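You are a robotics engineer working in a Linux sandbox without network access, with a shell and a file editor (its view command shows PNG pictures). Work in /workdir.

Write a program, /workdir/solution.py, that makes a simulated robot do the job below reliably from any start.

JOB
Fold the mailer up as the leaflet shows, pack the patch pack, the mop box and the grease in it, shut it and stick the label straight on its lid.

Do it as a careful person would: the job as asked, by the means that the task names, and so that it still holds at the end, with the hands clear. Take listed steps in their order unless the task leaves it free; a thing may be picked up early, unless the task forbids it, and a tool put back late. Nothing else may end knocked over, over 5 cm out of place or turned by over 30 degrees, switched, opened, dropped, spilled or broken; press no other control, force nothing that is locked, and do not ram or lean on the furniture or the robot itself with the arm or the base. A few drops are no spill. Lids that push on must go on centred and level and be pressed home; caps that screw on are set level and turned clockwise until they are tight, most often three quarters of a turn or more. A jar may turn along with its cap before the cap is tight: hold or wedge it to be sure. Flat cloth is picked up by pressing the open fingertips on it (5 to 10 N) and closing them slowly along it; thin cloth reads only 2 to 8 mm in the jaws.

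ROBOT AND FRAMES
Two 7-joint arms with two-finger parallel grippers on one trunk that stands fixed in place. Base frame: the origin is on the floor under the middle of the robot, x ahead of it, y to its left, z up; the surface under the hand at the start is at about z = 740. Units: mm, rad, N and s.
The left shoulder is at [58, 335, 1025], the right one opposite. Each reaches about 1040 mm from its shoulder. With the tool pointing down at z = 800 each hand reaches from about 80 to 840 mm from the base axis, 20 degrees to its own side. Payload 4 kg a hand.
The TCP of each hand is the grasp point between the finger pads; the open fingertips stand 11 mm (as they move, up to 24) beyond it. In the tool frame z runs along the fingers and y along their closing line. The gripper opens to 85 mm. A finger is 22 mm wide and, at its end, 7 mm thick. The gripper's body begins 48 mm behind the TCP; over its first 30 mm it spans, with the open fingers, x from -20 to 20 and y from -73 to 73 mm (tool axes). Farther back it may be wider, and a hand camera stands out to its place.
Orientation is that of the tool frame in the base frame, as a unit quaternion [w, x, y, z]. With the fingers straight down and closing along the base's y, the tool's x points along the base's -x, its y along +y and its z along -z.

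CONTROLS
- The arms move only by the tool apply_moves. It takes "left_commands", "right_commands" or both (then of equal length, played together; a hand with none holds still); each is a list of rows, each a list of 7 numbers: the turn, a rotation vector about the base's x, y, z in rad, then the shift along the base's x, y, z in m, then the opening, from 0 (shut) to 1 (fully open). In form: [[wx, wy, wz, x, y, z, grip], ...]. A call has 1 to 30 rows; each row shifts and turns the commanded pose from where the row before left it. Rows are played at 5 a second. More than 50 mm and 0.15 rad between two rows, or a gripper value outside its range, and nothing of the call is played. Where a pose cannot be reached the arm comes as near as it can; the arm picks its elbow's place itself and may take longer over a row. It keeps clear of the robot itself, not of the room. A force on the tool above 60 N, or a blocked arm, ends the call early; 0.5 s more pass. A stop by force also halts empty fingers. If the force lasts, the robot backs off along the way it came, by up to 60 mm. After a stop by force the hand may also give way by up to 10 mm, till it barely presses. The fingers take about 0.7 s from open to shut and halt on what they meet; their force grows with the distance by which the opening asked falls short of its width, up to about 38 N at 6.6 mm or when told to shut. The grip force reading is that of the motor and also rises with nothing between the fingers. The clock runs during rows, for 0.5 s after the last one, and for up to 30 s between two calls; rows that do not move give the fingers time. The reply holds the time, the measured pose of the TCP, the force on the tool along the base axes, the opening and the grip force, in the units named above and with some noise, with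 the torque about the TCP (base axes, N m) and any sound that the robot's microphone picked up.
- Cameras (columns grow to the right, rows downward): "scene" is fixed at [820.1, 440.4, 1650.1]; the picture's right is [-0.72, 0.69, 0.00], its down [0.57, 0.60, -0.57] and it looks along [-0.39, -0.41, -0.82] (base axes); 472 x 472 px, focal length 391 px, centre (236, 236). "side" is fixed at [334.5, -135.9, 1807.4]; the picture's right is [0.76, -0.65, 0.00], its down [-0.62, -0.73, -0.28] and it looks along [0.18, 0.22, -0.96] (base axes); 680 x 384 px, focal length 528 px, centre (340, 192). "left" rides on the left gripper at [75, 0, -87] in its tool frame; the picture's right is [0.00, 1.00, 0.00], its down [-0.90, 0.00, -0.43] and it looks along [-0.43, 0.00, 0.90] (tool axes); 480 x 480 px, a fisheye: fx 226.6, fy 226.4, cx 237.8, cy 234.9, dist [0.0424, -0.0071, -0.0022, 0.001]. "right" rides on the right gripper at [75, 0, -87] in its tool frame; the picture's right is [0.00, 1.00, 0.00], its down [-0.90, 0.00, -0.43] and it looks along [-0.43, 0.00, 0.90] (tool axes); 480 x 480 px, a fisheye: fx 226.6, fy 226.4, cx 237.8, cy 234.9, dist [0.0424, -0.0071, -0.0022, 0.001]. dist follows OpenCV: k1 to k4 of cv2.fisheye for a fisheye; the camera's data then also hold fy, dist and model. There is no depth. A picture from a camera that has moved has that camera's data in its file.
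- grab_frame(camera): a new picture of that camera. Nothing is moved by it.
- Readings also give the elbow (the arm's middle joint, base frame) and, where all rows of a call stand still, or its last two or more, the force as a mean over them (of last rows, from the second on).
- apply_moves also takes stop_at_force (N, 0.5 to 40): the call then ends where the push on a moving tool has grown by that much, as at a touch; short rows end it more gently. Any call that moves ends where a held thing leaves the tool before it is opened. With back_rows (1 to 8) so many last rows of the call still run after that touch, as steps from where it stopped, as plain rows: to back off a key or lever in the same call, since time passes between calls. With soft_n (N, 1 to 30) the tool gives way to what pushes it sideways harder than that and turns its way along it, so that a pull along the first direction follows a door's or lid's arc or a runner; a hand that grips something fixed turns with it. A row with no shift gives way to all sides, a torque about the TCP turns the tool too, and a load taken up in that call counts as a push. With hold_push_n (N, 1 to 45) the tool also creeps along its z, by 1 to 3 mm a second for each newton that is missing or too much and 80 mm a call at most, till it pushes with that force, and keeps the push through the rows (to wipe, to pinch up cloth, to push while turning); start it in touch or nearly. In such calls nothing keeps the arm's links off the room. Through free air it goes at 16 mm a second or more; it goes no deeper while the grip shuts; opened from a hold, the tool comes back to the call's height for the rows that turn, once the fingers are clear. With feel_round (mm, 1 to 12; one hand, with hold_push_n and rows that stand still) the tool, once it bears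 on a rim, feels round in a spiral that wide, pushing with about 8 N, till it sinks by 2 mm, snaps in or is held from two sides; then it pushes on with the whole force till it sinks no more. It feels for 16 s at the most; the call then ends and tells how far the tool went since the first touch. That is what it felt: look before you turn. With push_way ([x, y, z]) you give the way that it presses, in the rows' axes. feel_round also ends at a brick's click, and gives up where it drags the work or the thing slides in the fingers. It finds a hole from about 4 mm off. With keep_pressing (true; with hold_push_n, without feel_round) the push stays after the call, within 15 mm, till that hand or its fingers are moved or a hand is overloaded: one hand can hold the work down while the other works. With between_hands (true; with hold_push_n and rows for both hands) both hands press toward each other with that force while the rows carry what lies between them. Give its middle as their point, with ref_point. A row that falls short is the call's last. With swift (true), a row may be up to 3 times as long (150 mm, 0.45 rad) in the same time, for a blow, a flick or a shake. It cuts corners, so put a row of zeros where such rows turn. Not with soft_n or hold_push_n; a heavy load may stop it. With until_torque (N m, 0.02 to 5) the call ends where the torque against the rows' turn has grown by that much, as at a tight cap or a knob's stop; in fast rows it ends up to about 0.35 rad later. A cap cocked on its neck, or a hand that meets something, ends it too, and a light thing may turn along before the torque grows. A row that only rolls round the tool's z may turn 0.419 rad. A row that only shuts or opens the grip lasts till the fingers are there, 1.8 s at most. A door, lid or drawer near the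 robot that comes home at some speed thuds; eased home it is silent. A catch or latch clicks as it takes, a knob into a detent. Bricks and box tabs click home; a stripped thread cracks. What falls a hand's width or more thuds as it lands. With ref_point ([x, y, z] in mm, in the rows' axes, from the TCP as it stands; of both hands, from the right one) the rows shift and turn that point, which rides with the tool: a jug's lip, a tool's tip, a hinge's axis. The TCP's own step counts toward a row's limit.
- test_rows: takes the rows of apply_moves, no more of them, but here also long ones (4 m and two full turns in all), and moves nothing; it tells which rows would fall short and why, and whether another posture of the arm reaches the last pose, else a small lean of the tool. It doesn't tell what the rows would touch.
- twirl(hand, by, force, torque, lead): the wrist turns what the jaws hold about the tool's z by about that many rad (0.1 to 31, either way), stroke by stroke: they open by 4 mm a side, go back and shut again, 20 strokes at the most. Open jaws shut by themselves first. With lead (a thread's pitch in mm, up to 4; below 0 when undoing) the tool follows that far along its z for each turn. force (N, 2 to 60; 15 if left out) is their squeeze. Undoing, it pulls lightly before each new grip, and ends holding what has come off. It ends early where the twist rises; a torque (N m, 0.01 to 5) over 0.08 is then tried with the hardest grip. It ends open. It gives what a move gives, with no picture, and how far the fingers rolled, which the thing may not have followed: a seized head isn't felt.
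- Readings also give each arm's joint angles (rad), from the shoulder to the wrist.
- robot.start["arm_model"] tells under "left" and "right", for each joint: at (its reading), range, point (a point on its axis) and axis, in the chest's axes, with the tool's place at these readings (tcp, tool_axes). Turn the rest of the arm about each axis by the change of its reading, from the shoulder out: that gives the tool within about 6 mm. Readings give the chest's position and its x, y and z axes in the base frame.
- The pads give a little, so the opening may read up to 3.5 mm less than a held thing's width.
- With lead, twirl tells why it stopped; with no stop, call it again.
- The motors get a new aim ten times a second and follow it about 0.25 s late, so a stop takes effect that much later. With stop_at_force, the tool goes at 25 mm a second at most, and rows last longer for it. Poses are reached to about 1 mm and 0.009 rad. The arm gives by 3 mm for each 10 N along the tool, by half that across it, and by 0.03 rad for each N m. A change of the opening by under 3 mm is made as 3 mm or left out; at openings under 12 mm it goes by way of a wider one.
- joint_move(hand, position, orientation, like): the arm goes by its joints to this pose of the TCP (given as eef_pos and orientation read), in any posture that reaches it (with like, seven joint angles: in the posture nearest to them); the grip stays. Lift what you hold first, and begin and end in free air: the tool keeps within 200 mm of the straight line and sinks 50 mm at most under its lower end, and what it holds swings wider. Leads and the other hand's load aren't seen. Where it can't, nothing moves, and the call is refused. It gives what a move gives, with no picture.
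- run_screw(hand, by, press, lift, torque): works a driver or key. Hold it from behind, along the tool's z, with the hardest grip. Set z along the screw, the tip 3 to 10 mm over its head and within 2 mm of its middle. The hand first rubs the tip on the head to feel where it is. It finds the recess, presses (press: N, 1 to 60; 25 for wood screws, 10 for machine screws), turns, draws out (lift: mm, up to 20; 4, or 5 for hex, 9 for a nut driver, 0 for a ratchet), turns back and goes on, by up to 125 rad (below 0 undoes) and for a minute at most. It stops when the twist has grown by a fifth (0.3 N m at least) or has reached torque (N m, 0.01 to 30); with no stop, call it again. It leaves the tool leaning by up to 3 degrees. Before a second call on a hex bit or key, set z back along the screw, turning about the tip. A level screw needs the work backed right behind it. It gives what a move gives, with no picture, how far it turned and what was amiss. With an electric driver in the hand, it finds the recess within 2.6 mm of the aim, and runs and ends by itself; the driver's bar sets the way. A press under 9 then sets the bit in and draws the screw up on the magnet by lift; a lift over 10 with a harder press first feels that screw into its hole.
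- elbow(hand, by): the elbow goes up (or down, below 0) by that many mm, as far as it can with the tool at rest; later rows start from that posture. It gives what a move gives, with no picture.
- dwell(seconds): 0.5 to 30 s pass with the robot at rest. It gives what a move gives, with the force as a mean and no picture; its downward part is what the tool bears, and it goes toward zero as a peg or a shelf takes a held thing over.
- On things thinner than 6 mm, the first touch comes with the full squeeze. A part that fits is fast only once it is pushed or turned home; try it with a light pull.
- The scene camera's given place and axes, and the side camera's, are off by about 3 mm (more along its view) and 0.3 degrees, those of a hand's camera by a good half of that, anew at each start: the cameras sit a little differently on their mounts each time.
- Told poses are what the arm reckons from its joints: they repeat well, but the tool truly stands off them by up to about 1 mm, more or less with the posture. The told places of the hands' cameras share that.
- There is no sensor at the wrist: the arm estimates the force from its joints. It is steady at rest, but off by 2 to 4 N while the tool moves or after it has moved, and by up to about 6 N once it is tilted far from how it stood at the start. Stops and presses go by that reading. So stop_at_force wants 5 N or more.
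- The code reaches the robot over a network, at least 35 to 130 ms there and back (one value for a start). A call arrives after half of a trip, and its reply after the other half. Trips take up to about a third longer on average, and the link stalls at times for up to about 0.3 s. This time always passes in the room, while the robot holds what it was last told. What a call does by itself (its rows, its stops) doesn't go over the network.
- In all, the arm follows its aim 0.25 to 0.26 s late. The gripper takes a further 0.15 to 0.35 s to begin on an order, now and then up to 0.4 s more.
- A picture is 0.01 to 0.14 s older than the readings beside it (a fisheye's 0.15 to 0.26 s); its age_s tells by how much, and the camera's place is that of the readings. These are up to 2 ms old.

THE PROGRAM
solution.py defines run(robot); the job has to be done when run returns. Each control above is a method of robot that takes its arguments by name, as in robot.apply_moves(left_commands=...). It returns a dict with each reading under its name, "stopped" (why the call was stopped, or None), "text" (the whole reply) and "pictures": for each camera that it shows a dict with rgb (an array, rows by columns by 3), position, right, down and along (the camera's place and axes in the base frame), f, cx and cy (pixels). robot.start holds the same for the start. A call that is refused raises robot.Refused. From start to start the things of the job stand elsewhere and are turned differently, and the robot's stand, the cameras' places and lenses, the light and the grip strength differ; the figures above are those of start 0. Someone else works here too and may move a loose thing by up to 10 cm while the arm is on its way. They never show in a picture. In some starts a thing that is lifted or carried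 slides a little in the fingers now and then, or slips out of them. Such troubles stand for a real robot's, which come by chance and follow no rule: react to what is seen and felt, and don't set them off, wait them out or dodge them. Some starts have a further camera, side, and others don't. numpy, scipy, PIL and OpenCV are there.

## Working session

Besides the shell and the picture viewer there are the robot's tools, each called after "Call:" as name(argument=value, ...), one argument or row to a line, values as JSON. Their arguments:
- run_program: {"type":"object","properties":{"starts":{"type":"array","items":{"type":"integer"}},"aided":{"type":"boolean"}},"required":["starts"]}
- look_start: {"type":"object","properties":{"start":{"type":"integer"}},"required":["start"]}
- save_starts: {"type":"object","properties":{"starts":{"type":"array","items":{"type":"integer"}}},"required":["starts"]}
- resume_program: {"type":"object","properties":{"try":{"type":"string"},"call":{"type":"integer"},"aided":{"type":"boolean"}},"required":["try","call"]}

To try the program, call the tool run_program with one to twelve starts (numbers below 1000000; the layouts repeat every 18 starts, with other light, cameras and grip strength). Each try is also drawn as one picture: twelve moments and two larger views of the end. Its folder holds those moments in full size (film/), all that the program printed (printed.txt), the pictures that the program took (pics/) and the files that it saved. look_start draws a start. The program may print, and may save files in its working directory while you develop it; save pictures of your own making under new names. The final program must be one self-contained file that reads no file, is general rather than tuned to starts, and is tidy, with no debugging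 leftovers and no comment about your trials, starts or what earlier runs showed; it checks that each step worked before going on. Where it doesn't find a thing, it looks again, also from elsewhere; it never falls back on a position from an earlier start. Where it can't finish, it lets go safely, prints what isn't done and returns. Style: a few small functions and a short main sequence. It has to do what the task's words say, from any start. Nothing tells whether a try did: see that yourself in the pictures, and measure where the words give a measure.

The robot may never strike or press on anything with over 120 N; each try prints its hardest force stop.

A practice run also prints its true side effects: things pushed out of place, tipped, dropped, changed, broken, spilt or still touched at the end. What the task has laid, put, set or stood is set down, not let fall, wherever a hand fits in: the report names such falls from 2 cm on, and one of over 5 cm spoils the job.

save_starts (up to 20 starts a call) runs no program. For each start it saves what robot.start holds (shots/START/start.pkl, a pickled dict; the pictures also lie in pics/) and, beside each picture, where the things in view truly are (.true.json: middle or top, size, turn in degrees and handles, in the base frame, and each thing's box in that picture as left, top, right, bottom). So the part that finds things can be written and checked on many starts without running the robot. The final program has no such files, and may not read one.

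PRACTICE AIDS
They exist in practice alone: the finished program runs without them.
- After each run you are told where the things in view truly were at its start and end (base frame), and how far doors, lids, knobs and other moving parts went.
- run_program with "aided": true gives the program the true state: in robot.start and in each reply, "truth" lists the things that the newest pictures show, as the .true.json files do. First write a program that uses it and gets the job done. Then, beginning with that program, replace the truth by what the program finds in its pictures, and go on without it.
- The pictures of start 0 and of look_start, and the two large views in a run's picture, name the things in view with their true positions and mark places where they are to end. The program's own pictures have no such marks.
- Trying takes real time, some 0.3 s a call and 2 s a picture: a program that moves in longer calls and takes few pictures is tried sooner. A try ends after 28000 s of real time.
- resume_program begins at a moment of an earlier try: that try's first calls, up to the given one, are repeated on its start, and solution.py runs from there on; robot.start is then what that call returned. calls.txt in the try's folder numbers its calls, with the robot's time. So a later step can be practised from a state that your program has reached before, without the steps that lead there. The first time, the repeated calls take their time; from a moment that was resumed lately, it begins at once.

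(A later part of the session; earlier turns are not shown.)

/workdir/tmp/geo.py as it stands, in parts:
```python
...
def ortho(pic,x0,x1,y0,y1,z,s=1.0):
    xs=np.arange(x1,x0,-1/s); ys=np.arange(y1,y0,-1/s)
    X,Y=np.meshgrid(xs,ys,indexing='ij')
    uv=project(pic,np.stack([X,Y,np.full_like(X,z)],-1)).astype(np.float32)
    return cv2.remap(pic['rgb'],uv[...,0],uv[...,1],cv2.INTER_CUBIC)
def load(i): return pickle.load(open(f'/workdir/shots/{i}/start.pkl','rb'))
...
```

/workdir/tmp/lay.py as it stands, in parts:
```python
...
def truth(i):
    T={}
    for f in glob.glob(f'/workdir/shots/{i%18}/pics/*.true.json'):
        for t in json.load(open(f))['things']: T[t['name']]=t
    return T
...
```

```bash
cd /workdir && cat tmp/m.py tmp/l1.py tmp/l2.py tmp/v2.py tmp/fake.py tmp/lib.py tmp/lay.py tmp/s1.py
```

```text
FROM,TO,N0=9,9,188
def main(S):
    global note, locate
    S.n=N0; A=Arms(S); F=[None]
    def locate():
        S.grab_frame(camera='left'); F[0]=true_frame(S); return F[0]
    def note(tag,cam=None):
        state(A,tag,cam,F[0])
        if tag in('squeezed','gripped','tuck gripped'): print('      gaps',[(A.reading[h+'_opening'],A.reading[h+'_grasp_force']) for h in HANDS])
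        if tag in('put','set down'): print('      ',[(n[:3],V(F[0].local(S.truth[n]['centre']),0),S.truth[n]['yaw']) for n in('patch pack','mop box','grease') if n in S.seen])
    def home(*hs):
        for h in hs or HANDS: A.go_home(h)
    def carry(h,x,y):
        F[0]=Frame(x,y,740,-90); A.move({h:wall_grip(F[0],h,0,26)},speed=80); return F[0]
    def s0():
        home('left'); A.go_home('right',True); rock_blank(A,locate()); fold_front(A,locate()); home()
    def s1(): A.go_home('right',True); fold_back(A,locate()); home(); note('walls','left right')
    def s2():
        take_wall(A,locate(),'left'); w=carry('left',545,65); fold_ears(A,w,'right'); leave_wall(A,w,'left'); home()
    def s3():
        take_wall(A,locate(),'right'); w=carry('right',545,65); fold_ears(A,w,'left'); nudge_back(A,w)
    def s4():
        if N0==102: A.aim['right']=wall_grip(Frame(545,65,740,-90),'right',0,20)
        w=carry('right',580,50); roll_side(A,w,'left'); leave_wall(A,w,'right'); home()
    def s5():
        take_wall(A,locate(),'left'); w=carry('left',580,115); roll_side(A,w,'right'); w=carry('left',580,65); leave_wall(A,w,'left'); home()
    def s6():
        for n,h,wd,u,sh in(('patch pack','left',50,-27,-24),('mop box','left',40,32,24),('grease','right',28,5,0)):
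            def where():
                S.grab_frame(camera=h); t=S.truth[n]; c=20*SIDE[h]; return Frame(*t['centre'][:2],740,(t['yaw']-c+90)%180-90+c-90)
            w=locate(); p=where()
            for _ in range(4):
                A.move({h:[item_grip(p,80,130),item_grip(p,80,60)]}); A.wait(1); q=where(); d=np.linalg.norm(q.origin-p.origin); p=q
                if d<3: break
            pick(A,h,p,wd); put(A,w,h,wd,u,sh); A.move({h:aside(w,h)}); home(h)
    def s7():
        take_wall(A,locate(),'right'); w=carry('right',545,0); fold_tuck(A,w); fold_wing(A,w,'left'); leave_wall(A,w,'right'); home()
    def s8():
        take_wall(A,locate(),'left'); w=carry('left',545,65); fold_wing(A,w,'right'); leave_wall(A,w,'left'); home()
    def s9():
        w=locate(); hold_side(A,w,'left'); shut_lid(A,w,'right'); A.release('left',60*Z); home(); A.wait(5); note('end','left right')
    if N0==10: home()

    for i,f in enumerate((s0,s1,s2,s3,s4,s5,s6,s7,s8,s9)):
        if FROM<=i<=TO: print(f'=== stage {i} from call {S.n}'); f()
def main(S):
    S.n=213; A=Arms(S)
    if globals().get('HOME'): A.go_home('left'); A.go_home('right')
    def note(tag,cam):
        for c in cam.split(): S.grab_frame(camera=c)
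        t=S.truth['label']; p=A.measured('left')
        print(f'[{S.n}]',tag,t['centre'],t['size'],t['yaw'],t['tilt'],t['foot_top_z'],'tip',V(p.tip),'f',V(A.force('left')),A.reading['left_opening'],A.reading['left_grasp_force'])
    S.grab_frame(camera='right')
    t=S.truth['label']; L=Frame(*t['centre'][:2],815.6,t['yaw'])
    R=axes([0,0.1,-1],X)
    A.move({'right':Pose([590,-350,915],R,85)})
    note('above','right')
    A.move({'left':[label_grip(L,24,back=200).shifted(90*Z),label_grip(L,24,back=50).shifted(20*Z),label_grip(L,24,back=40)]})
    note('before','left')
    A.move({'left':label_grip(L,24)},speed=50)
    note('round','left right')
    A.move({'left':[label_grip(L,0)]*4}); A.wait()
    note('pinched','left right')
    for i,d in enumerate(([0,-3,8],[0,-5,10],[0,-10,10],[0,-25,0],[0,-30,20])):
        A.move({'left':A.aim['left'].shifted(L.R@d)},speed=25)
        note(f'peel {i}','left right')
def main(S):
    global note
    S.n=240; A=Arms(S); A.aim['left'].gap=0
    W=Frame(544,64,740,-91)
    def note(tag,cam):
        for c in cam.split(): S.grab_frame(camera=c)
        t=S.truth['label']; p=A.measured('left'); m=S.truth.get('mailer lid')
        print(f'[{S.n}]',tag,V(W.local(t['centre'])),t['size'],t['yaw'],t['tilt'],t['foot_top_z'],'tip',V(W.local(p.tip)),'f',V(A.force('left')),A.reading['left_opening'],'box',m['centre'],m['axis'],'lid',S.truth.get('mailer lid',{}).get('now'))
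    L=Frame(*W.point([27,0,58.6]),W.yaw)
    A.move({'left':A.aim['left'].shifted(40*Z)})
    A.move({'left':label_grip(L,0,36,20,100)})
    A.move({'right':[L.pose([200,0,130],lean(12,0,Y),30),L.pose([110,0,70],lean(12,0,-X),30)]})
    lay_label(A,L)
    A.move({'right':L.pose([50,0,25],lean(12,0,-X),30)})
    R=lean(12,0,-X)
    A.move({'right':[against(L,[30,0,h],Z,R,30) for h in(14,4)]},speed=100); A.press('right',10)
    note('pressed','right left')
    A.move({'left':[A.aim['left'].shifted(0,8)]*4}); A.wait()
    note('opened','right left')
    for i in range(3):
        A.move({'left':A.aim['left'].shifted(L.R@[-12,0,2])},speed=25)
        note(f'back {i}','right left')
    A.move({'left':A.aim['left'].shifted(L.R@[-60,0,20])})
    A.release('right',14*Z)
    note('free','right left')
    for u in (8,-14,-34): dab(A,L,u)
    A.move({'right':L.pose([110,0,70],lean(12,0,-X),30)})
    note('done','right left')
from lib import *
def calib(views,hands,blank):
    rows,rhs=[],[]
    for view,hand in zip(views,hands):
        M=Match([view],'card',mailer_faces); f,q=M.fit(blank,dict(x=3,y=3,yaw=.5))
        faces=mailer_faces(f); pts=np.vstack(faces); seen=view.sample(view.tint('card'),(0.97*(pts-pts.mean(0))+pts.mean(0))[None])[0]>.5
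        if q<.85 or seen.mean()<.4: print('   skip',hand,q,seen.mean()); continue
        p=view.picture; ray=pts[seen]-p['position']; slope=(ray[:,:2]/ray[:,2:]).mean(0)
        A=np.c_[np.eye(2),-slope]; Rc=np.array([p['right'],p['down'],p['along']]).T
        row=np.zeros((2,9)); row[:,:2]=np.eye(2); row[:,2]=A[:,2]; k=3+3*HANDS.index(hand); row[:,k:k+3]=-A@Rc
        c=frame_of(f).point([0,57,0])-frame_of(blank).point([0,57,0])
        rows.append(row/.7); rhs.append(c[:2]/.7)
    rows.append(np.diag([0,0,1/ZS]+[1/2.2]*6)); rhs.append(np.zeros(9))
    A,b=np.vstack(rows),np.concatenate(rhs); s=np.linalg.lstsq(A,b,rcond=None)[0]
    return s,(A@s-b)[:-9]*.7
for ZS in (.1,5):
  for s in (19,21,22,27,31,32):
    V=vw(f'036_start{s}','000_l','000_r','006','007','013','014'); T=truth(s); m=T['mailer']
    f,q=find_blank(V,740); sol,res=calib(V,HANDS*3,f)
    print(s,np.round([f['x']-m['centre'][0],f['y']-m['centre'][1]],1),'->',np.round([f['x']+sol[0]-m['centre'][0],f['y']+sol[1]-m['centre'][1]],1),sol[2:],'res',res)
"dry run: a robot with arms but no physics"
import sys,json,glob; sys.path.insert(0,'/workdir/tmp')
from arm import *
RANGE=np.array(MODEL['left']['range'])
def track(h,q,tcp,R,prev):
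    for s in (.25,.5,.75,1):
        p=prev[0]+s*(tcp-prev[0]); Rs=Rot.from_rotvec(s*Rot.from_matrix(R@prev[1].T).as_rotvec()).as_matrix()@prev[1]
        for _ in range(25):
            a,b,pts,ax=fk(h,q); e=np.r_[(p-a)/1000,.3*Rot.from_matrix(Rs@b.T).as_rotvec()]
            if np.abs(e).max()<1e-4: break
            J=np.vstack([np.cross(ax,a-pts).T/1000,.3*ax.T]); free=np.ones(7)
            for _ in range(3):
                Jf=J*free; dq=Jf.T@np.linalg.solve(Jf@Jf.T+1e-5*np.eye(6),e); dq*=min(1,.2/(np.abs(dq).max()+1e-9))
                bad=(q+dq<RANGE[:,0])|(q+dq>RANGE[:,1])
                if not bad.any(): break
                free[bad]=0
            q=np.clip(q+dq,RANGE[:,0],RANGE[:,1])
    return q,np.abs(e).max()*1000
def boxdist(hl,hr):
    P=[]
    for tcp,R,gap in (hl,hr):
        g=np.array([[i,j,k] for i in(-1,0,1) for j in(-1,0,1) for k in(-1,0,1)])
        P.append([(tcp+R@c,R@r,hf,tcp+(c+(g*hf)@r.T)@R.T) for n,(c,r,hf) in hand_boxes(gap).items() if n!='wrist'])
    best=1e9
    for a,b in ((0,1),(1,0)):
        pts=np.vstack([x[3] for x in P[a]])
        for c,r,hf,_ in P[b]: best=min(best,np.linalg.norm(np.maximum(np.abs((pts-c)@r)-hf,0),axis=1).min())
    return best
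class Fake:
    class Refused(Exception): pass
    def __init__(s,start,mailer=None,quiet=False):
        d=pickle.load(open(f'/workdir/shots/{start}/start.pkl','rb')); s.n=0; s.quiet=quiet
        s.q={h:np.array(d[h+'_joint angles']) for h in HANDS}; s.gap={h:85. for h in HANDS}
        s.cmd={h:fk(h,s.q[h])[:2] for h in HANDS}; T={}
        for f in glob.glob(f'/workdir/shots/{start}/pics/*.true.json'):
            for t in json.load(open(f))['things']: T[t['name']]=t
        if mailer: T['mailer'].update(centre=[*mailer[:2],741],yaw=mailer[2])
        import os
        if os.environ.get('RES'):
            run,n=os.environ['RES'].split('@'); r=[x[2] for x in pickle.load(open(glob.glob(f'/workdir/runs/{run}*/log.pkl')[0],'rb')) if x[0]<=int(n)][-1]
            s.q={h:np.array(r[h+'_joint angles']) for h in HANDS}; s.gap={h:r[h+'_opening'] for h in HANDS}; s.cmd={h:fk(h,s.q[h])[:2] for h in HANDS}
        s.T=list(T.values()); s.start=dict(d,**s.read()); s.pics=d['pictures']; s.hist=[]
    def read(s,text=''):
        r={'stopped':None,'text':'time'+text,'truth':s.T,'time':0}
        for h in HANDS:
            p,R,pts,_=fk(h,s.q[h]); x,y,z,w=Rot.from_matrix(R).as_quat()
            r.update({h+'_eef_pos':p,h+'_orientation':[w,x,y,z],h+'_opening':s.gap[h],h+'_force':[0,0,0],h+'_joint angles':s.q[h].copy(),h+'_elbow':pts[3],h+'_grasp_force':0})
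        return r
    def apply_moves(s,**kw):
        s.n+=1; rows={h:kw[h+'_commands'] for h in HANDS if h+'_commands' in kw}; W={}
        def worst(k,v):
            if k not in W or v<W[k]: W[k]=v
        for i in range(len(next(iter(rows.values())))):
            for h,r in rows.items():
                r=r[i]; p,R=s.cmd[h]; assert np.linalg.norm(r[:3])<=.1501 and np.linalg.norm(r[3:6])<=.0501
                s.cmd[h]=(p+1000*np.array(r[3:6]),Rot.from_rotvec(r[:3]).as_matrix()@R); s.gap[h]=85*r[6]
                old=s.q[h]; s.q[h],err=track(h,old,*s.cmd[h],(p,R)); q=s.q[h]; pts=fk(h,q)[2]
                worst(h[0]+'SHORT',-err); m=np.minimum(q-RANGE[:,0],RANGE[:,1]-q); worst(h[0]+'lim',(round(m.min(),2),int(m.argmin())+1)); worst(h[0]+'jump',-np.abs(q-old).max())
                worst(h[0]+'j6',abs(q[5])); worst(h[0]+'Ez',pts[3][2])
                if h=='right': worst('wall',min(pts[3][1],pts[5][1]))
                worst(h[0]+'low',min((s.cmd[h][0]+corners(b)@s.cmd[h][1].T)[:,2].min() for n,b in hand_boxes(s.gap[h]).items() if n[:3] not in('pad','hee'))-740)
            worst('arms',armdist(s.q['left'],s.q['right'])[0])
            if W['arms']<260: worst('hands',boxdist(*[(*s.cmd[h],s.gap[h]) for h in HANDS]))
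            s.hist.append((s.n,{h:(*s.cmd[h],s.gap[h]) for h in HANDS}))
        out=[]
        for k,v in W.items():
            bad={'SHORT':lambda:v<-1,'lim':lambda:v[0]<.15,'jump':lambda:v<-.45,'j6':lambda:v<.15,'Ez':lambda:v<1000,'low':lambda:v<6}.get(k[1:]) or {'wall':lambda:v<-400,'arms':lambda:v<150,'hands':lambda:v<25}[k]
            if bad(): out.append(f'{k}={v if k[1:]=="lim" else round(float(v),2)}')
        if out or not s.quiet: print(f'  <{s.n}>',' | '.join(f"{h[0]} {np.round(s.q[h],1)} sw{swivel(h,fk(h,s.q[h])[2]):.0f}" for h in rows),*out)
        return s.read()
    def joint_move(s,hand,position,orientation,like):
        s.n+=1; w,x,y,z=orientation; R=Rot.from_quat([x,y,z,w]).as_matrix(); p=np.array(position,float)
        s.q[hand],err=track(hand,np.array(like,float),p,R,fk(hand,like)[:2]); s.cmd[hand]=(p,R); return s.read()
    def dwell(s,seconds): s.n+=1; return s.read()
    def grab_frame(s,camera): s.n+=1; return {'pictures':s.pics,'truth':s.T,'text':'time'}
if __name__=='__main__':
    import os; src=open('/workdir/solution.py').read(); os.chdir('/workdir/tmp'); G={}; exec(src,G)
    G["HOME"]=True; G['state']=lambda *a,**k:print('--',a[1]) if '-q' not in sys.argv else None
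    a=[x for x in sys.argv[1:] if x!='-q']
    F=Fake(int(a[0]),[float(x) for x in a[1:4]] or None,'-q' in sys.argv); G['run'](F); pickle.dump(F.hist,open('hist.pkl','wb'))
import sys,glob,time,pickle; sys.path.insert(0,'/workdir/tmp')
from geo import loadpic
from lay import truth
G={}; exec(''.join(open(f).read() for f in sorted(glob.glob('/workdir/src/[a-z]_*.py'))),G); globals().update({k:v for k,v in G.items() if not k.startswith('__')})
np.set_printoptions(precision=1,suppress=True,linewidth=200)
def vw(d,*ns): return [View(loadpic(glob.glob(f'/workdir/runs/{d}*/pics/{n}*.png')[0])) for n in ns]
def draw(view,faces,s=1):
    im=cv2.resize(np.ascontiguousarray(view.picture['rgb'][...,::-1]),None,fx=s,fy=s,interpolation=cv2.INTER_CUBIC)
    for f in faces: cv2.polylines(im,[np.round(((view.project(f)+.5)*s-.5)*16).astype(np.int32)],True,(255,0,255),1,cv2.LINE_AA,4)
    return im
def sheet(ims,c=3):
    ims=list(ims)
    while len(ims)%c: ims.append(ims[0]*0)
    cv2.imwrite('/workdir/tmp/a.png',np.vstack([np.hstack(ims[i:i+c]) for i in range(0,len(ims),c)]))
import json,glob,numpy as np
def truth(i):
    T={}
    for f in glob.glob(f'/workdir/shots/{i%18}/pics/*.true.json'):
        for t in json.load(open(f))['things']: T[t['name']]=t
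    return T
if __name__=='__main__':
  for i in range(18):
    T=truth(i)
    print(i,T['mailer']['centre'],T['mailer']['yaw'],*[f"{n[:3]}({T[n]['centre'][0]:.0f},{T[n]['centre'][1]:.0f},{T[n]['yaw']:.0f})" for n in('patch pack','mop box','grease','label','pitted paddle') if n in T])
def main(S):
    A=Arms(S)
    for up in (True,False):
        for h in HANDS: A.go_home(h,up)
        A.wait()
        for h in HANDS: A.look(h)
        if up: print([np.round(A.reading[h+'_joint angles'],2).tolist() for h in HANDS], A.reading['time'])
```

```bash
cd /workdir && python3 tmp/lay.py && cat tmp/arm.py tmp/k1.py tmp/k2.py tmp/geo.py tmp/mm.py tmp/chk.py | head -300; ls runs | tail -20
```

```text
0 [537.0, 48.0, 741.0] -53.0 pat(417,320,112) mop(633,349,144) gre(414,-311,-138) lab(647,-322,-62)
1 [436.0, -46.0, 741.0] -106.0 pat(397,239,-7) mop(505,311,-136) gre(664,-246,-162) lab(569,-370,-105)
2 [513.0, 11.0, 741.0] -86.0 pat(447,342,-74) mop(643,298,56) gre(442,-358,132) lab(603,-298,-112)
3 [700.0, 21.0, 741.0] 108.0 pat(473,372,90) mop(494,198,158) gre(508,-207,6) lab(618,-292,-97) pit(515,525,-90)
4 [433.0, 39.0, 741.0] -113.0 pat(564,335,-40) mop(450,368,4) gre(465,-180,-40) lab(463,-292,-123)
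5 [472.0, 7.0, 741.0] -90.0 pat(482,299,-138) mop(617,242,76) gre(625,-383,-116) lab(710,-419,-76)
6 [508.0, 17.0, 741.0] 73.0 pat(397,326,-86) mop(546,376,170) gre(369,-291,-125) lab(479,-291,-91)
7 [494.0, 89.0, 741.0] -95.0 pat(748,287,-80) mop(573,363,-7) gre(495,-216,-25) lab(557,-344,-99)
8 [438.0, -82.0, 741.0] -77.0 pat(589,193,-118) mop(450,253,36) gre(409,-413,108) lab(515,-357,-72)
9 [416.0, -9.0, 741.0] -94.0 pat(390,305,-128) mop(498,259,5) gre(549,-260,65) lab(421,-470,-54)
10 [463.0, -57.0, 741.0] -107.0 pat(542,264,-107) mop(635,199,-121) gre(433,-342,-15) lab(543,-288,-106)
11 [521.0, 54.0, 741.0] -86.0 pat(576,365,-75) mop(473,408,77) gre(593,-319,-99) lab(659,-306,-69)
12 [453.0, -43.0, 741.0] 102.0 pat(402,263,-38) mop(645,224,-95) gre(378,-279,-131) lab(647,-331,-80)
13 [510.0, -127.0, 741.0] -18.0 pat(358,309,92) mop(587,254,-108) gre(381,-433,-149) lab(533,-400,-90)
14 [487.0, -108.0, 741.0] -93.0 pat(559,220,-3) mop(706,81,-21) gre(472,-456,-100) lab(614,-341,-93)
15 [548.0, 103.0, 741.0] -103.0 pat(451,332,78) mop(721,328,-91) gre(584,-190,117) lab(692,-289,-112) pit(515,525,-90)
16 [449.0, -16.0, 741.0] -90.0 pat(604,179,-58) mop(664,294,-84) gre(527,-419,70) lab(626,-377,-70)
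17 [465.0, 83.0, 741.0] -123.0 pat(414,268,-156) mop(545,352,12) gre(427,-299,163) lab(638,-273,-81) pit(465,475,-90)
import sys; sys.path.insert(0,'/workdir/src'); sys.path.insert(0,'/workdir/tmp')
import numpy as np, pickle
from scipy.spatial.transform import Rotation as Rot
from a_motion import *
from hand import *
MODEL=pickle.load(open('/workdir/shots/5/start.pkl','rb'))['arm_model']
CH=np.array([0,0,1024.8])
def fk(h,q):
    m=MODEL[h]; R=np.eye(3); t=np.zeros(3); pts=[]; ax=[]
    for i in range(7):
        p=np.array(m['point'][i]); a=np.array(m['axis'][i]); pts.append(R@p+t+CH); ax.append(R@a)
        Ri=Rot.from_rotvec(a/np.linalg.norm(a)*(q[i]-m['at'][i])).as_matrix()
        t=t+R@(p-Ri@p); R=R@Ri
    return R@np.array(m['tcp'])+t+CH, R@np.array(m['tool_axes']).T, np.array(pts), np.array(ax)
def swivel(h,pts):
    S,E,W=pts[1],pts[3],pts[5]; d=unit(W-S); up=unit(Z-d*d[2]); out=np.cross(up,d)*(1 if h=='left' else -1); e=E-S
    return np.degrees(np.arctan2(e@out,e@up))
def ik(h,pose,q0,sw=None,it=60):
    q=np.array(q0,float)
    for _ in range(it):
        p,R,pts,ax=fk(h,q)
        e=np.r_[(pose.tcp-p)/300,Rot.from_matrix(pose.R@R.T).as_rotvec()]
        J=np.vstack([np.cross(ax,p-pts).T/300,ax.T])
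        if sw is not None:
            s0=swivel(h,pts); g=[(swivel(h,fk(h,q+1e-4*np.eye(7)[i])[2])-s0)/1e-4 if i<4 else 0 for i in range(7)]
            J=np.vstack([J,np.radians(g)]); e=np.r_[e,np.radians(sw-s0)]
        if np.abs(e).max()<2e-4: break
        dq=J.T@np.linalg.solve(J@J.T+1e-4*np.eye(len(e)),e); q+=dq*min(1,.3/np.abs(dq).max())
    return q,np.abs(e).max()
def segdist(a,b,c,d):
    s=np.linspace(0,1,25)[:,None]; P=a+s*(b-a); Q=c+s*(d-c); return np.linalg.norm(P[:,None]-Q[None],axis=2).min()
def chain(h,q):
    p,R,pts,ax=fk(h,q); return [pts[1],pts[3],pts[5],p-R[:,2]*90]
def armdist(ql,qr):
    a,b=chain('left',ql),chain('right',qr)
    return min((segdist(a[i],a[i+1],b[j],b[j+1]),'UFH'[i]+'UFH'[j]) for i in range(3) for j in range(3))
if __name__=='__main__':
    np.set_printoptions(precision=2,suppress=True,linewidth=200)
    for n,name,r in pickle.load(open(sys.argv[1]+'/log.pkl','rb')):
        if len(sys.argv)>2 and str(n) not in sys.argv[2:]: continue
        s=f'{n:3d} '
        for h in HANDS:
            q=r[h+'_joint angles']; p,R,pts,ax=fk(h,q)
            s+=f"{np.array(q)} sw{swivel(h,pts):4.0f} d{np.linalg.norm(pts[5]-pts[1]):4.0f} Ey{pts[3][1]:5.0f} | "
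        d=armdist(r['left_joint angles'],r['right_joint angles']); print(s,f'{d[0]:.0f}{d[1]}')
import sys; sys.path.insert(0,'/workdir/tmp')
from fake import Fake
import io,contextlib
from lib import *
def trial(s,f):
    F=Fake(s,quiet=True); A=Arms(F); buf=io.StringIO()
    with contextlib.redirect_stdout(buf): f(A)
    bad=[l.split('sw')[-1].split(' ',1)[-1].replace('np.float64','') for l in buf.getvalue().splitlines()]
    return F,bad
W=Frame(545,65,740,-90)
for s in range(18):
    t=truth(s)['label']; L=Frame(*t['centre'],t['yaw']); out=[]
    for pitch,yo in((20,15),(32,15),(32,35),(42,40)):
        def g(place,gap,p,back=0,up=0):
            return place.pose([-24,-20,up]-back*turn(Z,yo)[:,0],turn(Y,p)@turn(Z,yo)@axes(X,Y),gap)
        def f(A):
            A.go_home('left'); A.go_home('right',True)
            T=Frame(*W.point([27,0,58.6]),-90)
            A.move({'left':[g(T,24,36,0,110),g(L,24,pitch,50,30),g(L,24,pitch,40),g(L,24,pitch)]}); f.q=A.reading['left_joint angles']
            A.move({'left':[g(L,0,pitch,0,40),g(T,0,36,0,100),g(T,0,36,0,12)]})
        F,bad=trial(s,f); out.append(f'{pitch}/{yo}:'+(' '.join(bad[:1]) or f'ok{f.q[4]:.1f},{f.q[5]:.1f}'))
    print(s,t['centre'][:2],t['yaw'],' | '.join(out))
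exec(open('k1.py').read().split("for s in range(18)")[0])
for h,x,y in (('left',360,310),('left',748,287),('left',706,81),('left',470,410),('right',370,-290),('right',380,-433),('right',470,-456),('right',664,-246),('right',465,-180)):
    out=[]; sg=SIDE[h]
    for a in(-25,40,100,155):
        def f(A):
            A.go_home('left',True); A.go_home('right',True)
            P=lambda x,y,z,a:Pose([x,y,z],axes(-Z,[*polar(sg*a),0]),40)
            A.move({h:[P(x,y,900,a),P(x,y,745,a)]}); f.a=A.reading[h+'_joint angles'][6]
            A.move({h:[P(x,y,785,a),P(x,65-sg*200,785,(a+180)/2),P(555,65-sg*170,785,180),P(555,65-sg*140,815,180),P(555,65+sg*40,815,180),P(555,65+sg*40,748,180)]}); f.b=A.reading[h+'_joint angles'][6]
        F,bad=trial(7,f); out.append(f'{a}:{f.a:.1f},{f.b:.1f} '+' '.join(bad))
    print(h,x,y,' | '.join(out))
import numpy as np, cv2, pickle, json
def project(pic,P):
    P=np.asarray(P,float); d=P-np.asarray(pic['position'])
    x=d@np.asarray(pic['right']); y=d@np.asarray(pic['down']); z=d@np.asarray(pic['along'])
    if 'dist' in pic:
        r=np.hypot(x,y)+1e-9; th=np.arctan2(r,z); k=pic['dist']
        td=th*(1+k[0]*th**2+k[1]*th**4+k[2]*th**6+k[3]*th**8)
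        return np.stack([pic['cx']+pic['f']*td*x/r,pic['cy']+pic['fy']*td*y/r],-1)
    return np.stack([pic['cx']+pic['f']*x/z,pic['cy']+pic['f']*y/z],-1)
def ortho(pic,x0,x1,y0,y1,z,s=1.0):
    xs=np.arange(x1,x0,-1/s); ys=np.arange(y1,y0,-1/s)
    X,Y=np.meshgrid(xs,ys,indexing='ij')
    uv=project(pic,np.stack([X,Y,np.full_like(X,z)],-1)).astype(np.float32)
    return cv2.remap(pic['rgb'],uv[...,0],uv[...,1],cv2.INTER_CUBIC)
def load(i): return pickle.load(open(f'/workdir/shots/{i}/start.pkl','rb'))
def loadpic(path):
    d=json.load(open(path[:-4]+'.json')); d['rgb']=cv2.imread(path)[...,::-1].copy(); return d
def ray(pic,uv):
    uv=np.asarray(uv,float)
    x=(uv[...,0]-pic['cx'])/pic['f']; y=(uv[...,1]-pic['cy'])/pic.get('fy',pic['f'])
    if 'dist' in pic:
        td=np.hypot(x,y)+1e-9; th=td.copy(); k=pic['dist']
        for _ in range(10): th=td/(1+k[0]*th**2+k[1]*th**4+k[2]*th**6+k[3]*th**8)
        d=np.stack([np.sin(th)*x/td,np.sin(th)*y/td,np.cos(th)],-1)
    else: d=np.stack([x,y,np.ones_like(x)],-1)
    d=d@np.array([pic['right'],pic['down'],pic['along']]); return d/np.linalg.norm(d,axis=-1,keepdims=True)
def tri(obs):
    A=np.zeros((3,3)); b=np.zeros(3)
    for pic,uv in obs:
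        d=ray(pic,uv); M=np.eye(3)-np.outer(d,d); A+=M; b+=M@np.array(pic['position'])
    return np.linalg.solve(A,b)
def plane(pic,o,u,v,nu,nv,s):
    U,V=np.meshgrid(np.arange(0,nu,1/s),np.arange(0,nv,1/s))
    uv=project(pic,np.asarray(o)+U[...,None]*np.asarray(u)+V[...,None]*np.asarray(v)).astype(np.float32)
    return cv2.remap(pic['rgb'],uv[...,0],uv[...,1],cv2.INTER_CUBIC)
import sys,cv2,numpy as np,glob
run=sys.argv[1]; ims=[]
for n in sys.argv[2:]:
    for f in sorted(glob.glob(f'/workdir/runs/{run}*/pics/{n}*.png')) or sorted(glob.glob(f'/workdir/runs/{run}*/{n}*.png')):
        im=cv2.imread(f); im=cv2.resize(im,(480*im.shape[1]//im.shape[0],480))[:,:480] if im.shape[:2]!=(480,480) else im
        im=np.ascontiguousarray(im); cv2.putText(im,f.split('/')[-1][:-4],(5,15),0,.5,(0,255,255),1); ims.append(im)
c=min(3,len(ims)) if len(ims)!=4 else 2
while len(ims)%c: ims.append(ims[0]*0)
cv2.imwrite('/workdir/tmp/a.png',np.vstack([np.hstack(ims[i:i+c]) for i in range(0,len(ims),c)]))
import sys; sys.path.insert(0,'/workdir/tmp'); sys.path.insert(0,'/workdir/src')
import numpy as np, cv2
from hand import *
G={}; exec(open('/workdir/solution.py').read(),G); globals().update({k:v for k,v in G.items() if not k.startswith('__')})
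def both(h): return h+[(-u,v) for u,v in h[::-1]]
P={'base':(None,None,None,both([(98.3,-56.5),(98.3,56.5)])),
 'F':('base',(0,-56.5),-X,both([(95,-56.5),(95,-114)])),'B':('base',(0,56.5),X,both([(95,56.5),(95,114.6)])),
 'lid':('B',(0,114.6),X,both([(87,114.6),(87,224.3)])),'tuck':('lid',(0,224.3),X,both([(82,224.3),(81,262),(77,271),(67,276.5)]))}
for c,s in (('l',-1),('r',1)):
    m=lambda pts:[(s*u,v) for u,v in pts]
    P[c+'FE']=('F',(s*95,0),-s*Y,m([(95,-59),(147.5,-59),(147.5,-97),(124,-110),(95,-112.5)]))
    P[c+'BE']=('B',(s*95,0),-s*Y,m([(95,59),(147.5,59),(147.5,97),(124,110),(95,112.5)]))
    P[c+'O']=('base',(s*98.3,0),-s*Y,m([(98.3,-58.5),(156.4,-58.5),(156.4,58.5),(98.3,58.5)]))
    P[c+'T']=(c+'O',(s*156.4,0),-s*Y,m([(156.4,-55),(163.1,-55),(163.1,55),(156.4,55)]))
    P[c+'I']=(c+'T',(s*163.1,0),-s*Y,m([(163.1,-54),(220.3,-51),(220.3,51),(163.1,54)]))
    P[c+'W']=('lid',(s*87,0),-s*Y,m([(87,118),(100,122),(115,134),(128,150),(136,167),(136,201),(87,217)]))
def samples(poly):
    p=np.array(poly,np.float32); e=[a+(b-a)*t for a,b in zip(p,np.roll(p,-1,0)) for t in np.linspace(0,1,int(np.linalg.norm(b-a)/2)+2)]
    g=[(u,v) for u in np.arange(p[:,0].min(),p[:,0].max(),3) for v in np.arange(p[:,1].min(),p[:,1].max(),3) if cv2.pointPolygonTest(p,(float(u),float(v)),False)>0]
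    q=np.array(e+g); return np.c_[q,np.full(len(q),1.4)]
PTS={n:samples(p[3]) for n,p in P.items()}
def placed(ang):
    T={'base':(np.eye(3),np.zeros(3))}
    for n,(par,pt,ax,_) in P.items():
        if par: R,t=T[par]; r=turn(ax,ang.get(n,0)); c=np.array([*pt,1.4]); T[n]=(R@r,t+R@(c-r@c))
    return T
def clear(pose,ang,frame=None,limit=6,extra={}):
    out={}; T=placed(ang); pts={n:PTS[n]@T[n][0].T+T[n][1] for n in P}
    if frame is not None: pts={n:frame.point(p) for n,p in pts.items()}
    pts.update(extra)
    for n,p in pts.items():
        q=(p-pose.tcp)@pose.R
        for b,(c,r,h) in hand_boxes(pose.gap).items():
            d=np.abs((q-c)@r)-h; d=np.linalg.norm(np.maximum(d,0),axis=1)+np.minimum(d.max(1),0); d=d.min()-1.4
            k=(n,b.rstrip('+-'))
            if d<limit and d<out.get(k,99): out[k]=d
    low=min((pose.tcp+corners(b)@pose.R.T)[:,2].min() for b in hand_boxes(pose.gap).values())
    return ' '.join(f'{a}:{b}={d:.0f}' for (a,b),d in sorted(out.items(),key=lambda x:x[1])[:6])+(f' LOW{low:.0f}' if low<4 else '')
O=Frame(0,0,0,0)
def handdist(a,b):
    from fake import boxdist
    return boxdist((a.tcp,a.R,a.gap),(b.tcp,b.R,b.gap))
022_start9
023_start7
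024_start7
025_start7
026_start7
027_start7
028_start7
029_start7
030_start7
031_start7
032_start7
033_start7
034_start7
035_start7
036_start19
036_start21
036_start22
036_start27
036_start31
036_start32
```

View /workdir/start0/pics/000_scene.png

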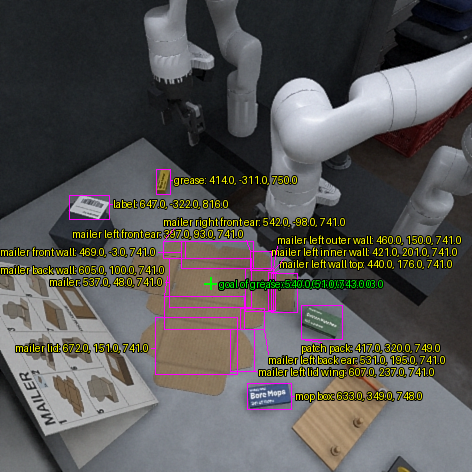

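```bash
cd /workdir && cat runs/*/printed.txt | grep -E '^\s+\[[0-9]+\] ' | sed -E 's/^\s+\[[0-9]+\] //; s/[-0-9.]+/N/g' | sort | uniq -c | sort -rn | head -30 | cut -c1-260; python3 - <<'E'
import pickle,glob,collections
c=collections.Counter()
for f in glob.glob('/workdir/runs/*/log.pkl'):
    for n,name,r in pickle.load(open(f,'rb')):
        if r.get('stopped'): c[r['stopped'][:150]]+=1
print(c)
print({k:(v if k!='truth' else '...') for k,v in r.items()})
E
```

```text
     12 stopped in row N (right hand): the held thing left the tool; the commanded pose is now the measured one
     12 right hand out of reach, approached as far as the arm can: row N (row N: the arm would meet the other arm; short by N mm and N rad)
     11 stopped in row N (right hand): touch
     11 left hand out of reach, approached as far as the arm can: row N (row N: the arm would meet the other arm; short by N mm and N rad)
      9 stopped in row N (left hand): touch
      9 stopped in row N (left hand): the held thing left the tool; the commanded pose is now the measured one
      8 stops so far: N, the hardest at N N
      3 heard: click, click
      2 the right upper arm leant on something, up to N N
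      2 stopped in row N (left hand): the force on the tool changed by as much as was asked; the commanded pose now lies on the row's line, as far along as the tool got
      2 left hand out of reach, approached as far as the arm can: row N (row N: joint N at its end (N is at the shoulder); short by N mm and N rad)
      1 stopped in row N (right hand): the force on the tool passed its limit at N N (the readings are from after the stop); the commanded pose is now the measured one
      1 stopped in row N (right hand): the force on the tool changed by as much as was asked; the commanded pose now lies on the row's line, as far along as the tool got
      1 right hand out of reach, approached as far as the arm can: row N (row N: joint N at its end (N is at the shoulder); short by N mm and N rad)
Counter({'stopped in row 2 (right hand): the held thing left the tool; the commanded pose is now the measured one': 5, 'stopped in row 1 (right hand): the held thing left the tool; the commanded pose is now the measured one': 3, 'stopped in row 2 (left hand): the held thing left the tool; the commanded pose is now the measured one': 3, 'stopped in row 3 (right hand): the held thing left the tool; the commanded pose is now the measured one': 3, 'stopped in row 5 (left hand): the held thing left the tool; the commanded pose is now the measured one': 2, "stopped in row 4 (right hand): the force on the tool changed by as much as was asked; the commanded pose now lies on the row's line, as far along as t": 1, "stopped in row 4 (left hand): the force on the tool changed by as much as was asked; the commanded pose now lies on the row's line, as far along as th": 1, 'stopped in row 3 (left hand): the held thing left the tool; the commanded pose is now the measured one': 1, 'stopped in row 15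 (left hand): the held thing left the tool; the commanded pose is now the measured one': 1, 'stopped in row 9 (left hand): the held thing left the tool; the commanded pose is now the measured one': 1})
{'stopped': None, 'time': 548.5, 'left_eef_pos': [490.4, 239.6, 999.6], 'left_orientation': [0.152, 0.692, -0.689, 0.152], 'left_force': [-1.7, -0.2, -0.6], 'left_mean force': [-1.61, -0.16, -0.56], 'left_wrist_torque': [-0.18, -0.09, 0.24], 'left_opening': 45.0, 'left_grasp_force': 0.0, 'left_joint angles': [0.302, 0.387, 0.555, 1.677, -0.648, 1.306, 2.026], 'left_elbow': [217.1, 287.9, 1412.9], 'right_eef_pos': [490.3, -234.2, 989.6], 'right_orientation': [-0.153, 0.692, 0.689, 0.152], 'right_force': [0.2, -1.4, -4.1], 'right_mean force': [0.24, -1.49, -4.06], 'right_wrist_torque': [0.44, 0.15, 0.17], 'right_opening': 85.2, 'right_grasp_force': 0.1, 'right_joint angles': [0.304, 0.398, 0.543, 1.698, -0.658, 1.274, 2.033], 'right_elbow': [220.1, -286.2, 1412.0], 'chest position': [0.1, -0.2, 1024.8], 'chest axes': [[1.0, 0.0, 0.0], [0.0, 1.0, 0.0], [0.0, 0.0, 1.0]], 'truth': '...'}
```

```bash
cd /workdir && cat tmp/v3.py tmp/hand.py; tail -5 runs/032_start7/calls.txt | cut -c1-200; ls runs/036_start19 runs/036_start19/pics | head -50
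```

```text
from lib import *
ims=[]
for s in (19,21,22,27,31,32):
    V=vw(f'036_start{s}','006','007','013','014'); T=truth(s); t=time.time()
    p=find_label(V[:2],740); l=T['label']
    print(s,p and (p.origin-l['centre'],round(p.yaw-l['yaw'],1),fit_label(V[1:2],p)[1]),time.time()-t)
    b=bare_table(V,740)
    rgb=lambda v:np.dstack([v.plan(v.picture['rgb'][...,c],740) for c in(2,1,0)])
    im=np.where(GRID[...,1:]>0,rgb(V[0]),rgb(V[1])); im=np.where(im.max(2,keepdims=True)<12,rgb(V[2]),im); im[b]=im[b]*.6+[0,90,0]
    ims.append(cv2.resize(im[::-1,::-1].astype(np.uint8),None,fx=2,fy=2))
sheet(ims,2)
import numpy as np
def bar(p,q,r,hx):
    "box around a link in the tool's y-z plane"
    p,q=np.array(p,float),np.array(q,float); d=q-p; L=np.linalg.norm(d); d/=L
    R=np.array([[1,0,0],[0,d[1],d[0]],[0,-d[0],d[1]]])
    return np.array([0,*(p+q)/2]),R,np.array([hx,r,L/2+r*.8])
def box(lo,hi): lo,hi=np.array(lo,float),np.array(hi,float); return (lo+hi)/2,np.eye(3),(hi-lo)/2
def hand_boxes(gap):
    "name -> (centre, R, half) in the TCP frame"
    B={}; z0=-138.4
    s=(gap/2-5.6)/57.5; a=np.arcsin(s); da=np.radians(40.06)-a
    J=np.array([13.2+57.5*s,60.9+57.5*np.cos(a)+z0]); K=J+[18,-6.5]
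    Dv=np.array([30.6,54.9+z0]); C=Dv+[31.5*np.cos(da)+4.1*np.sin(da),31.5*np.sin(da)-4.1*np.cos(da)]
    tip=J[1]+44.5
    for n,m in(('+',1),('-',-1)):
        f=lambda p:(m*p[0],p[1])
        y0,y1=sorted((m*gap/2,m*(gap/2+7.3)))
        B['pad'+n]=box([-11,y0,tip-37.5],[11,y1,tip])
        y0,y1=sorted((m*gap/2,m*(gap/2+12.5))); B['heel'+n]=box([-9,y0,tip-42],[9,y1,tip-7])
        B['follower'+n]=bar(f(J),f(K),6,13.5)
        B['spring'+n]=bar(f((13.2,60.9+z0)),f(J),5.5,19.5)
        B['coupler'+n]=bar(f(C),f(K),5.5,13.5)
        B['driver'+n]=bar(f(Dv),f(C),7,12)
    B['palm']=box([-20,-42,-100],[20,42,-66])
    B['body']=box([-37,-38,-150],[37,38,-88])
    B['wrist']=box([-39,-39,-360],[39,39,-150])
    B['camera']=box([62,-16,-120],[102,16,-82])
    B['bracket']=box([35,-6,-128],[75,6,-102])
    B['block']=box([-53,-20,-122],[-35,20,-85])
    B['vision']=box([40,-46,-165],[88,46,-138])
    return B
CORN=np.array([[i,j,k] for i in(-1,1) for j in(-1,1) for k in(-1,1)])
EDGES=[(a,b) for a in range(8) for b in range(a) if bin(a^b).count('1')==1]
def corners(b): return b[0]+(CORN*b[2])@b[1].T
209 432.9 s joint_move
210 443.2 s joint_move
211 448.8 s dwell
212 448.9 s grab_frame
213 449.0 s grab_frame
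runs/036_start19:
calls.txt
film
film.png
log.pkl
pics
printed.txt
solution.py

runs/036_start19/pics:
000_left.json
000_left.png
000_right.json
000_right.png
000_scene.json
000_scene.png
000_side.json
000_side.png
006_left.json
006_left.png
007_right.json
007_right.png
013_left.json
013_left.png
014_right.json
014_right.png
```

```bash
cd /workdir/tmp && cat > p1.py <<'E'
from geo import *
ims=[]
for i in range(18):
    d=load(i); p=d['pictures']['scene']
    im=ortho(p,200,960,-700,700,740,.4)[...,::-1].copy()
    im=np.clip(im*(110/np.median(im[im.max(2)>20]))*.9,0,255).astype(np.uint8)
    P=lambda x,y:(int((700-y)*.4),int((960-x)*.4))
    for y in(-185,300): cv2.line(im,P(200,y),P(960,y),(0,255,255),1)
    for x in(400,700): cv2.line(im,P(x,-700),P(x,700),(255,255,0),1)
    cv2.putText(im,str(i),(5,25),0,.8,(0,0,255),2); ims.append(im)
cv2.imwrite('a.png',np.vstack([np.hstack(ims[i:i+3]) for i in range(0,18,3)]))
E
python3 p1.py
```

```text
(no output)
```

View /workdir/tmp/a.png

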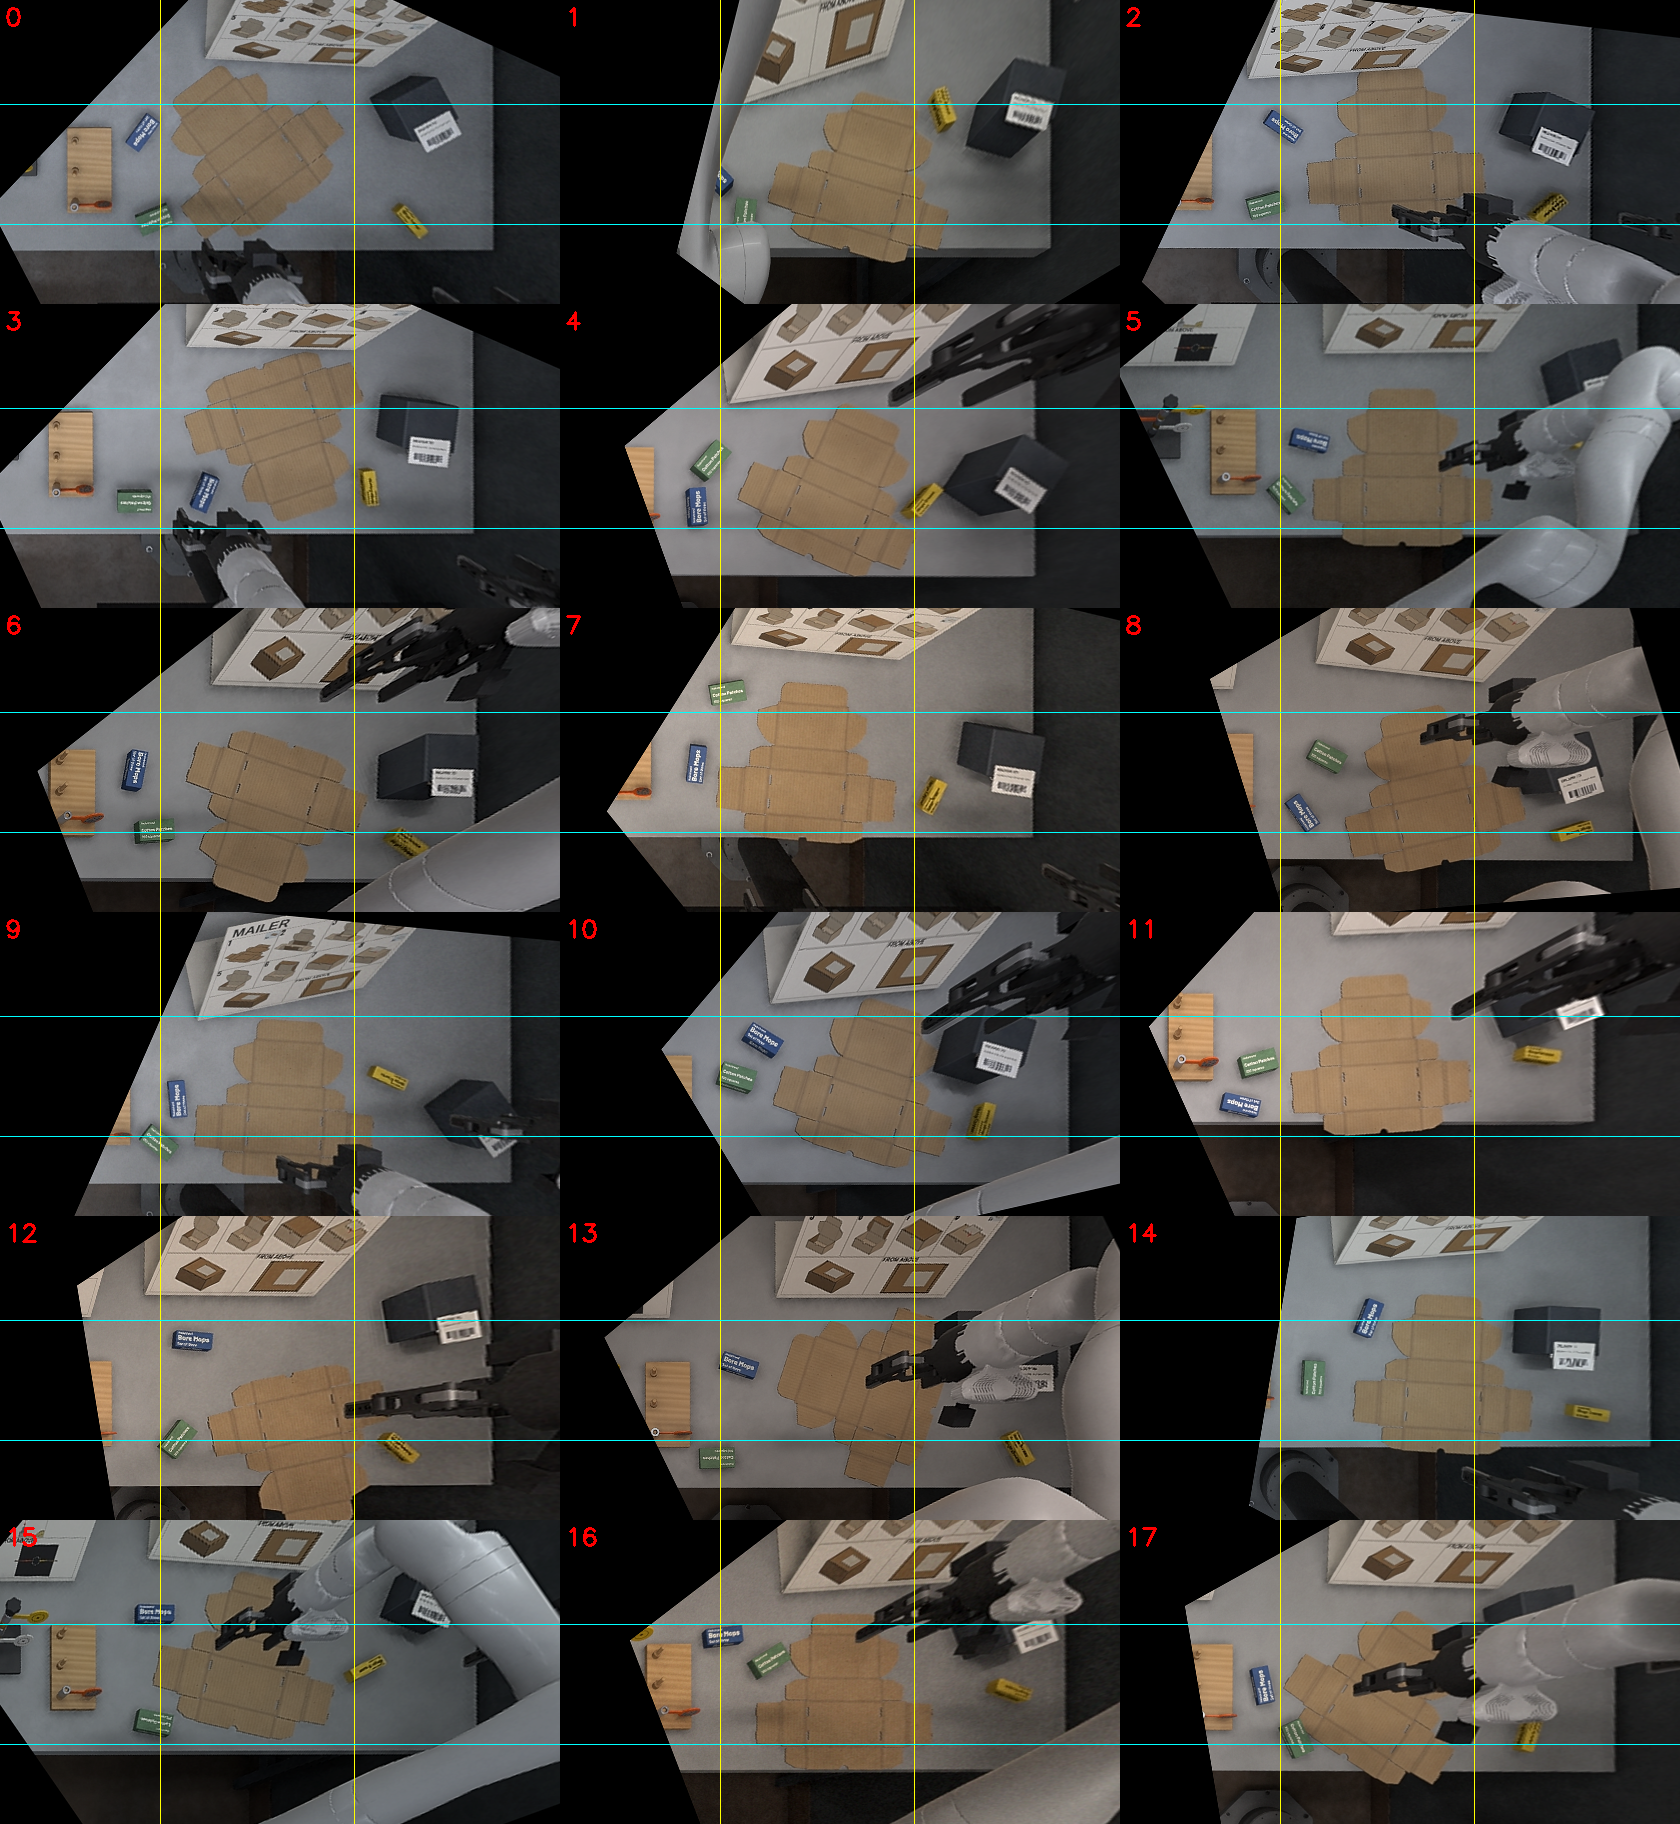

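```bash
cd /workdir/tmp && python3 - <<'E'
from lay import truth
names=set()
for i in range(18):
    T=truth(i); names|=set(T)
print(names)
for n in('pitted paddle','label','mailer','grease','mailer lid'): print(truth(17)[n])
E
python3 mm.py 036_start32 006 013 007 014
```

```text
{'mailer left lid wing', 'mailer right inner wall', 'label', 'mailer right front ear', 'mailer right outer wall', 'label feeder', 'mailer left front ear', 'mailer right back ear', 'mailer left inner wall', 'mailer left back ear', 'mailer left wall top', 'mailer left outer wall', 'mailer back wall', 'mailer right lid wing', 'mailer', 'mailer inside', 'mailer lid', 'pitted paddle', 'mailer front wall', 'mailer right wall top', 'mop box', 'mailer tuck flap', 'patch pack', 'grease'}
{'name': 'pitted paddle', 'centre': [465.0, 475.0, 778.0], 'size': [100.0, 20.0, 45.0], 'yaw': -90.0, 'tilt': 2, 'foot_top_z': [753.0, 802.0], 'box': [341, 176, 402, 197]}
{'name': 'label', 'centre': [638.0, -273.0, 816.0], 'size': [90.0, 60.0, 0.0], 'yaw': -81.0, 'tilt': 0, 'foot_top_z': [815.0, 816.0], 'box': [-8, 262, 22, 292]}
{'name': 'mailer', 'centre': [465.0, 83.0, 741.0], 'size': [196.0, 113.0, 3.0], 'yaw': -123.0, 'tilt': 0, 'foot_top_z': [740.0, 743.0], 'box': [71, 111, 196, 235]}
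{'name': 'grease', 'centre': [427.0, -299.0, 750.0], 'size': [85.0, 28.0, 20.0], 'yaw': 163.0, 'tilt': 0, 'foot_top_z': [740.0, 760.0], 'box': [-20, 158, 4, 204]}Traceback (most recent call last):
  File "<stdin>", line 6, in <module>
KeyError: 'mailer lid'
```

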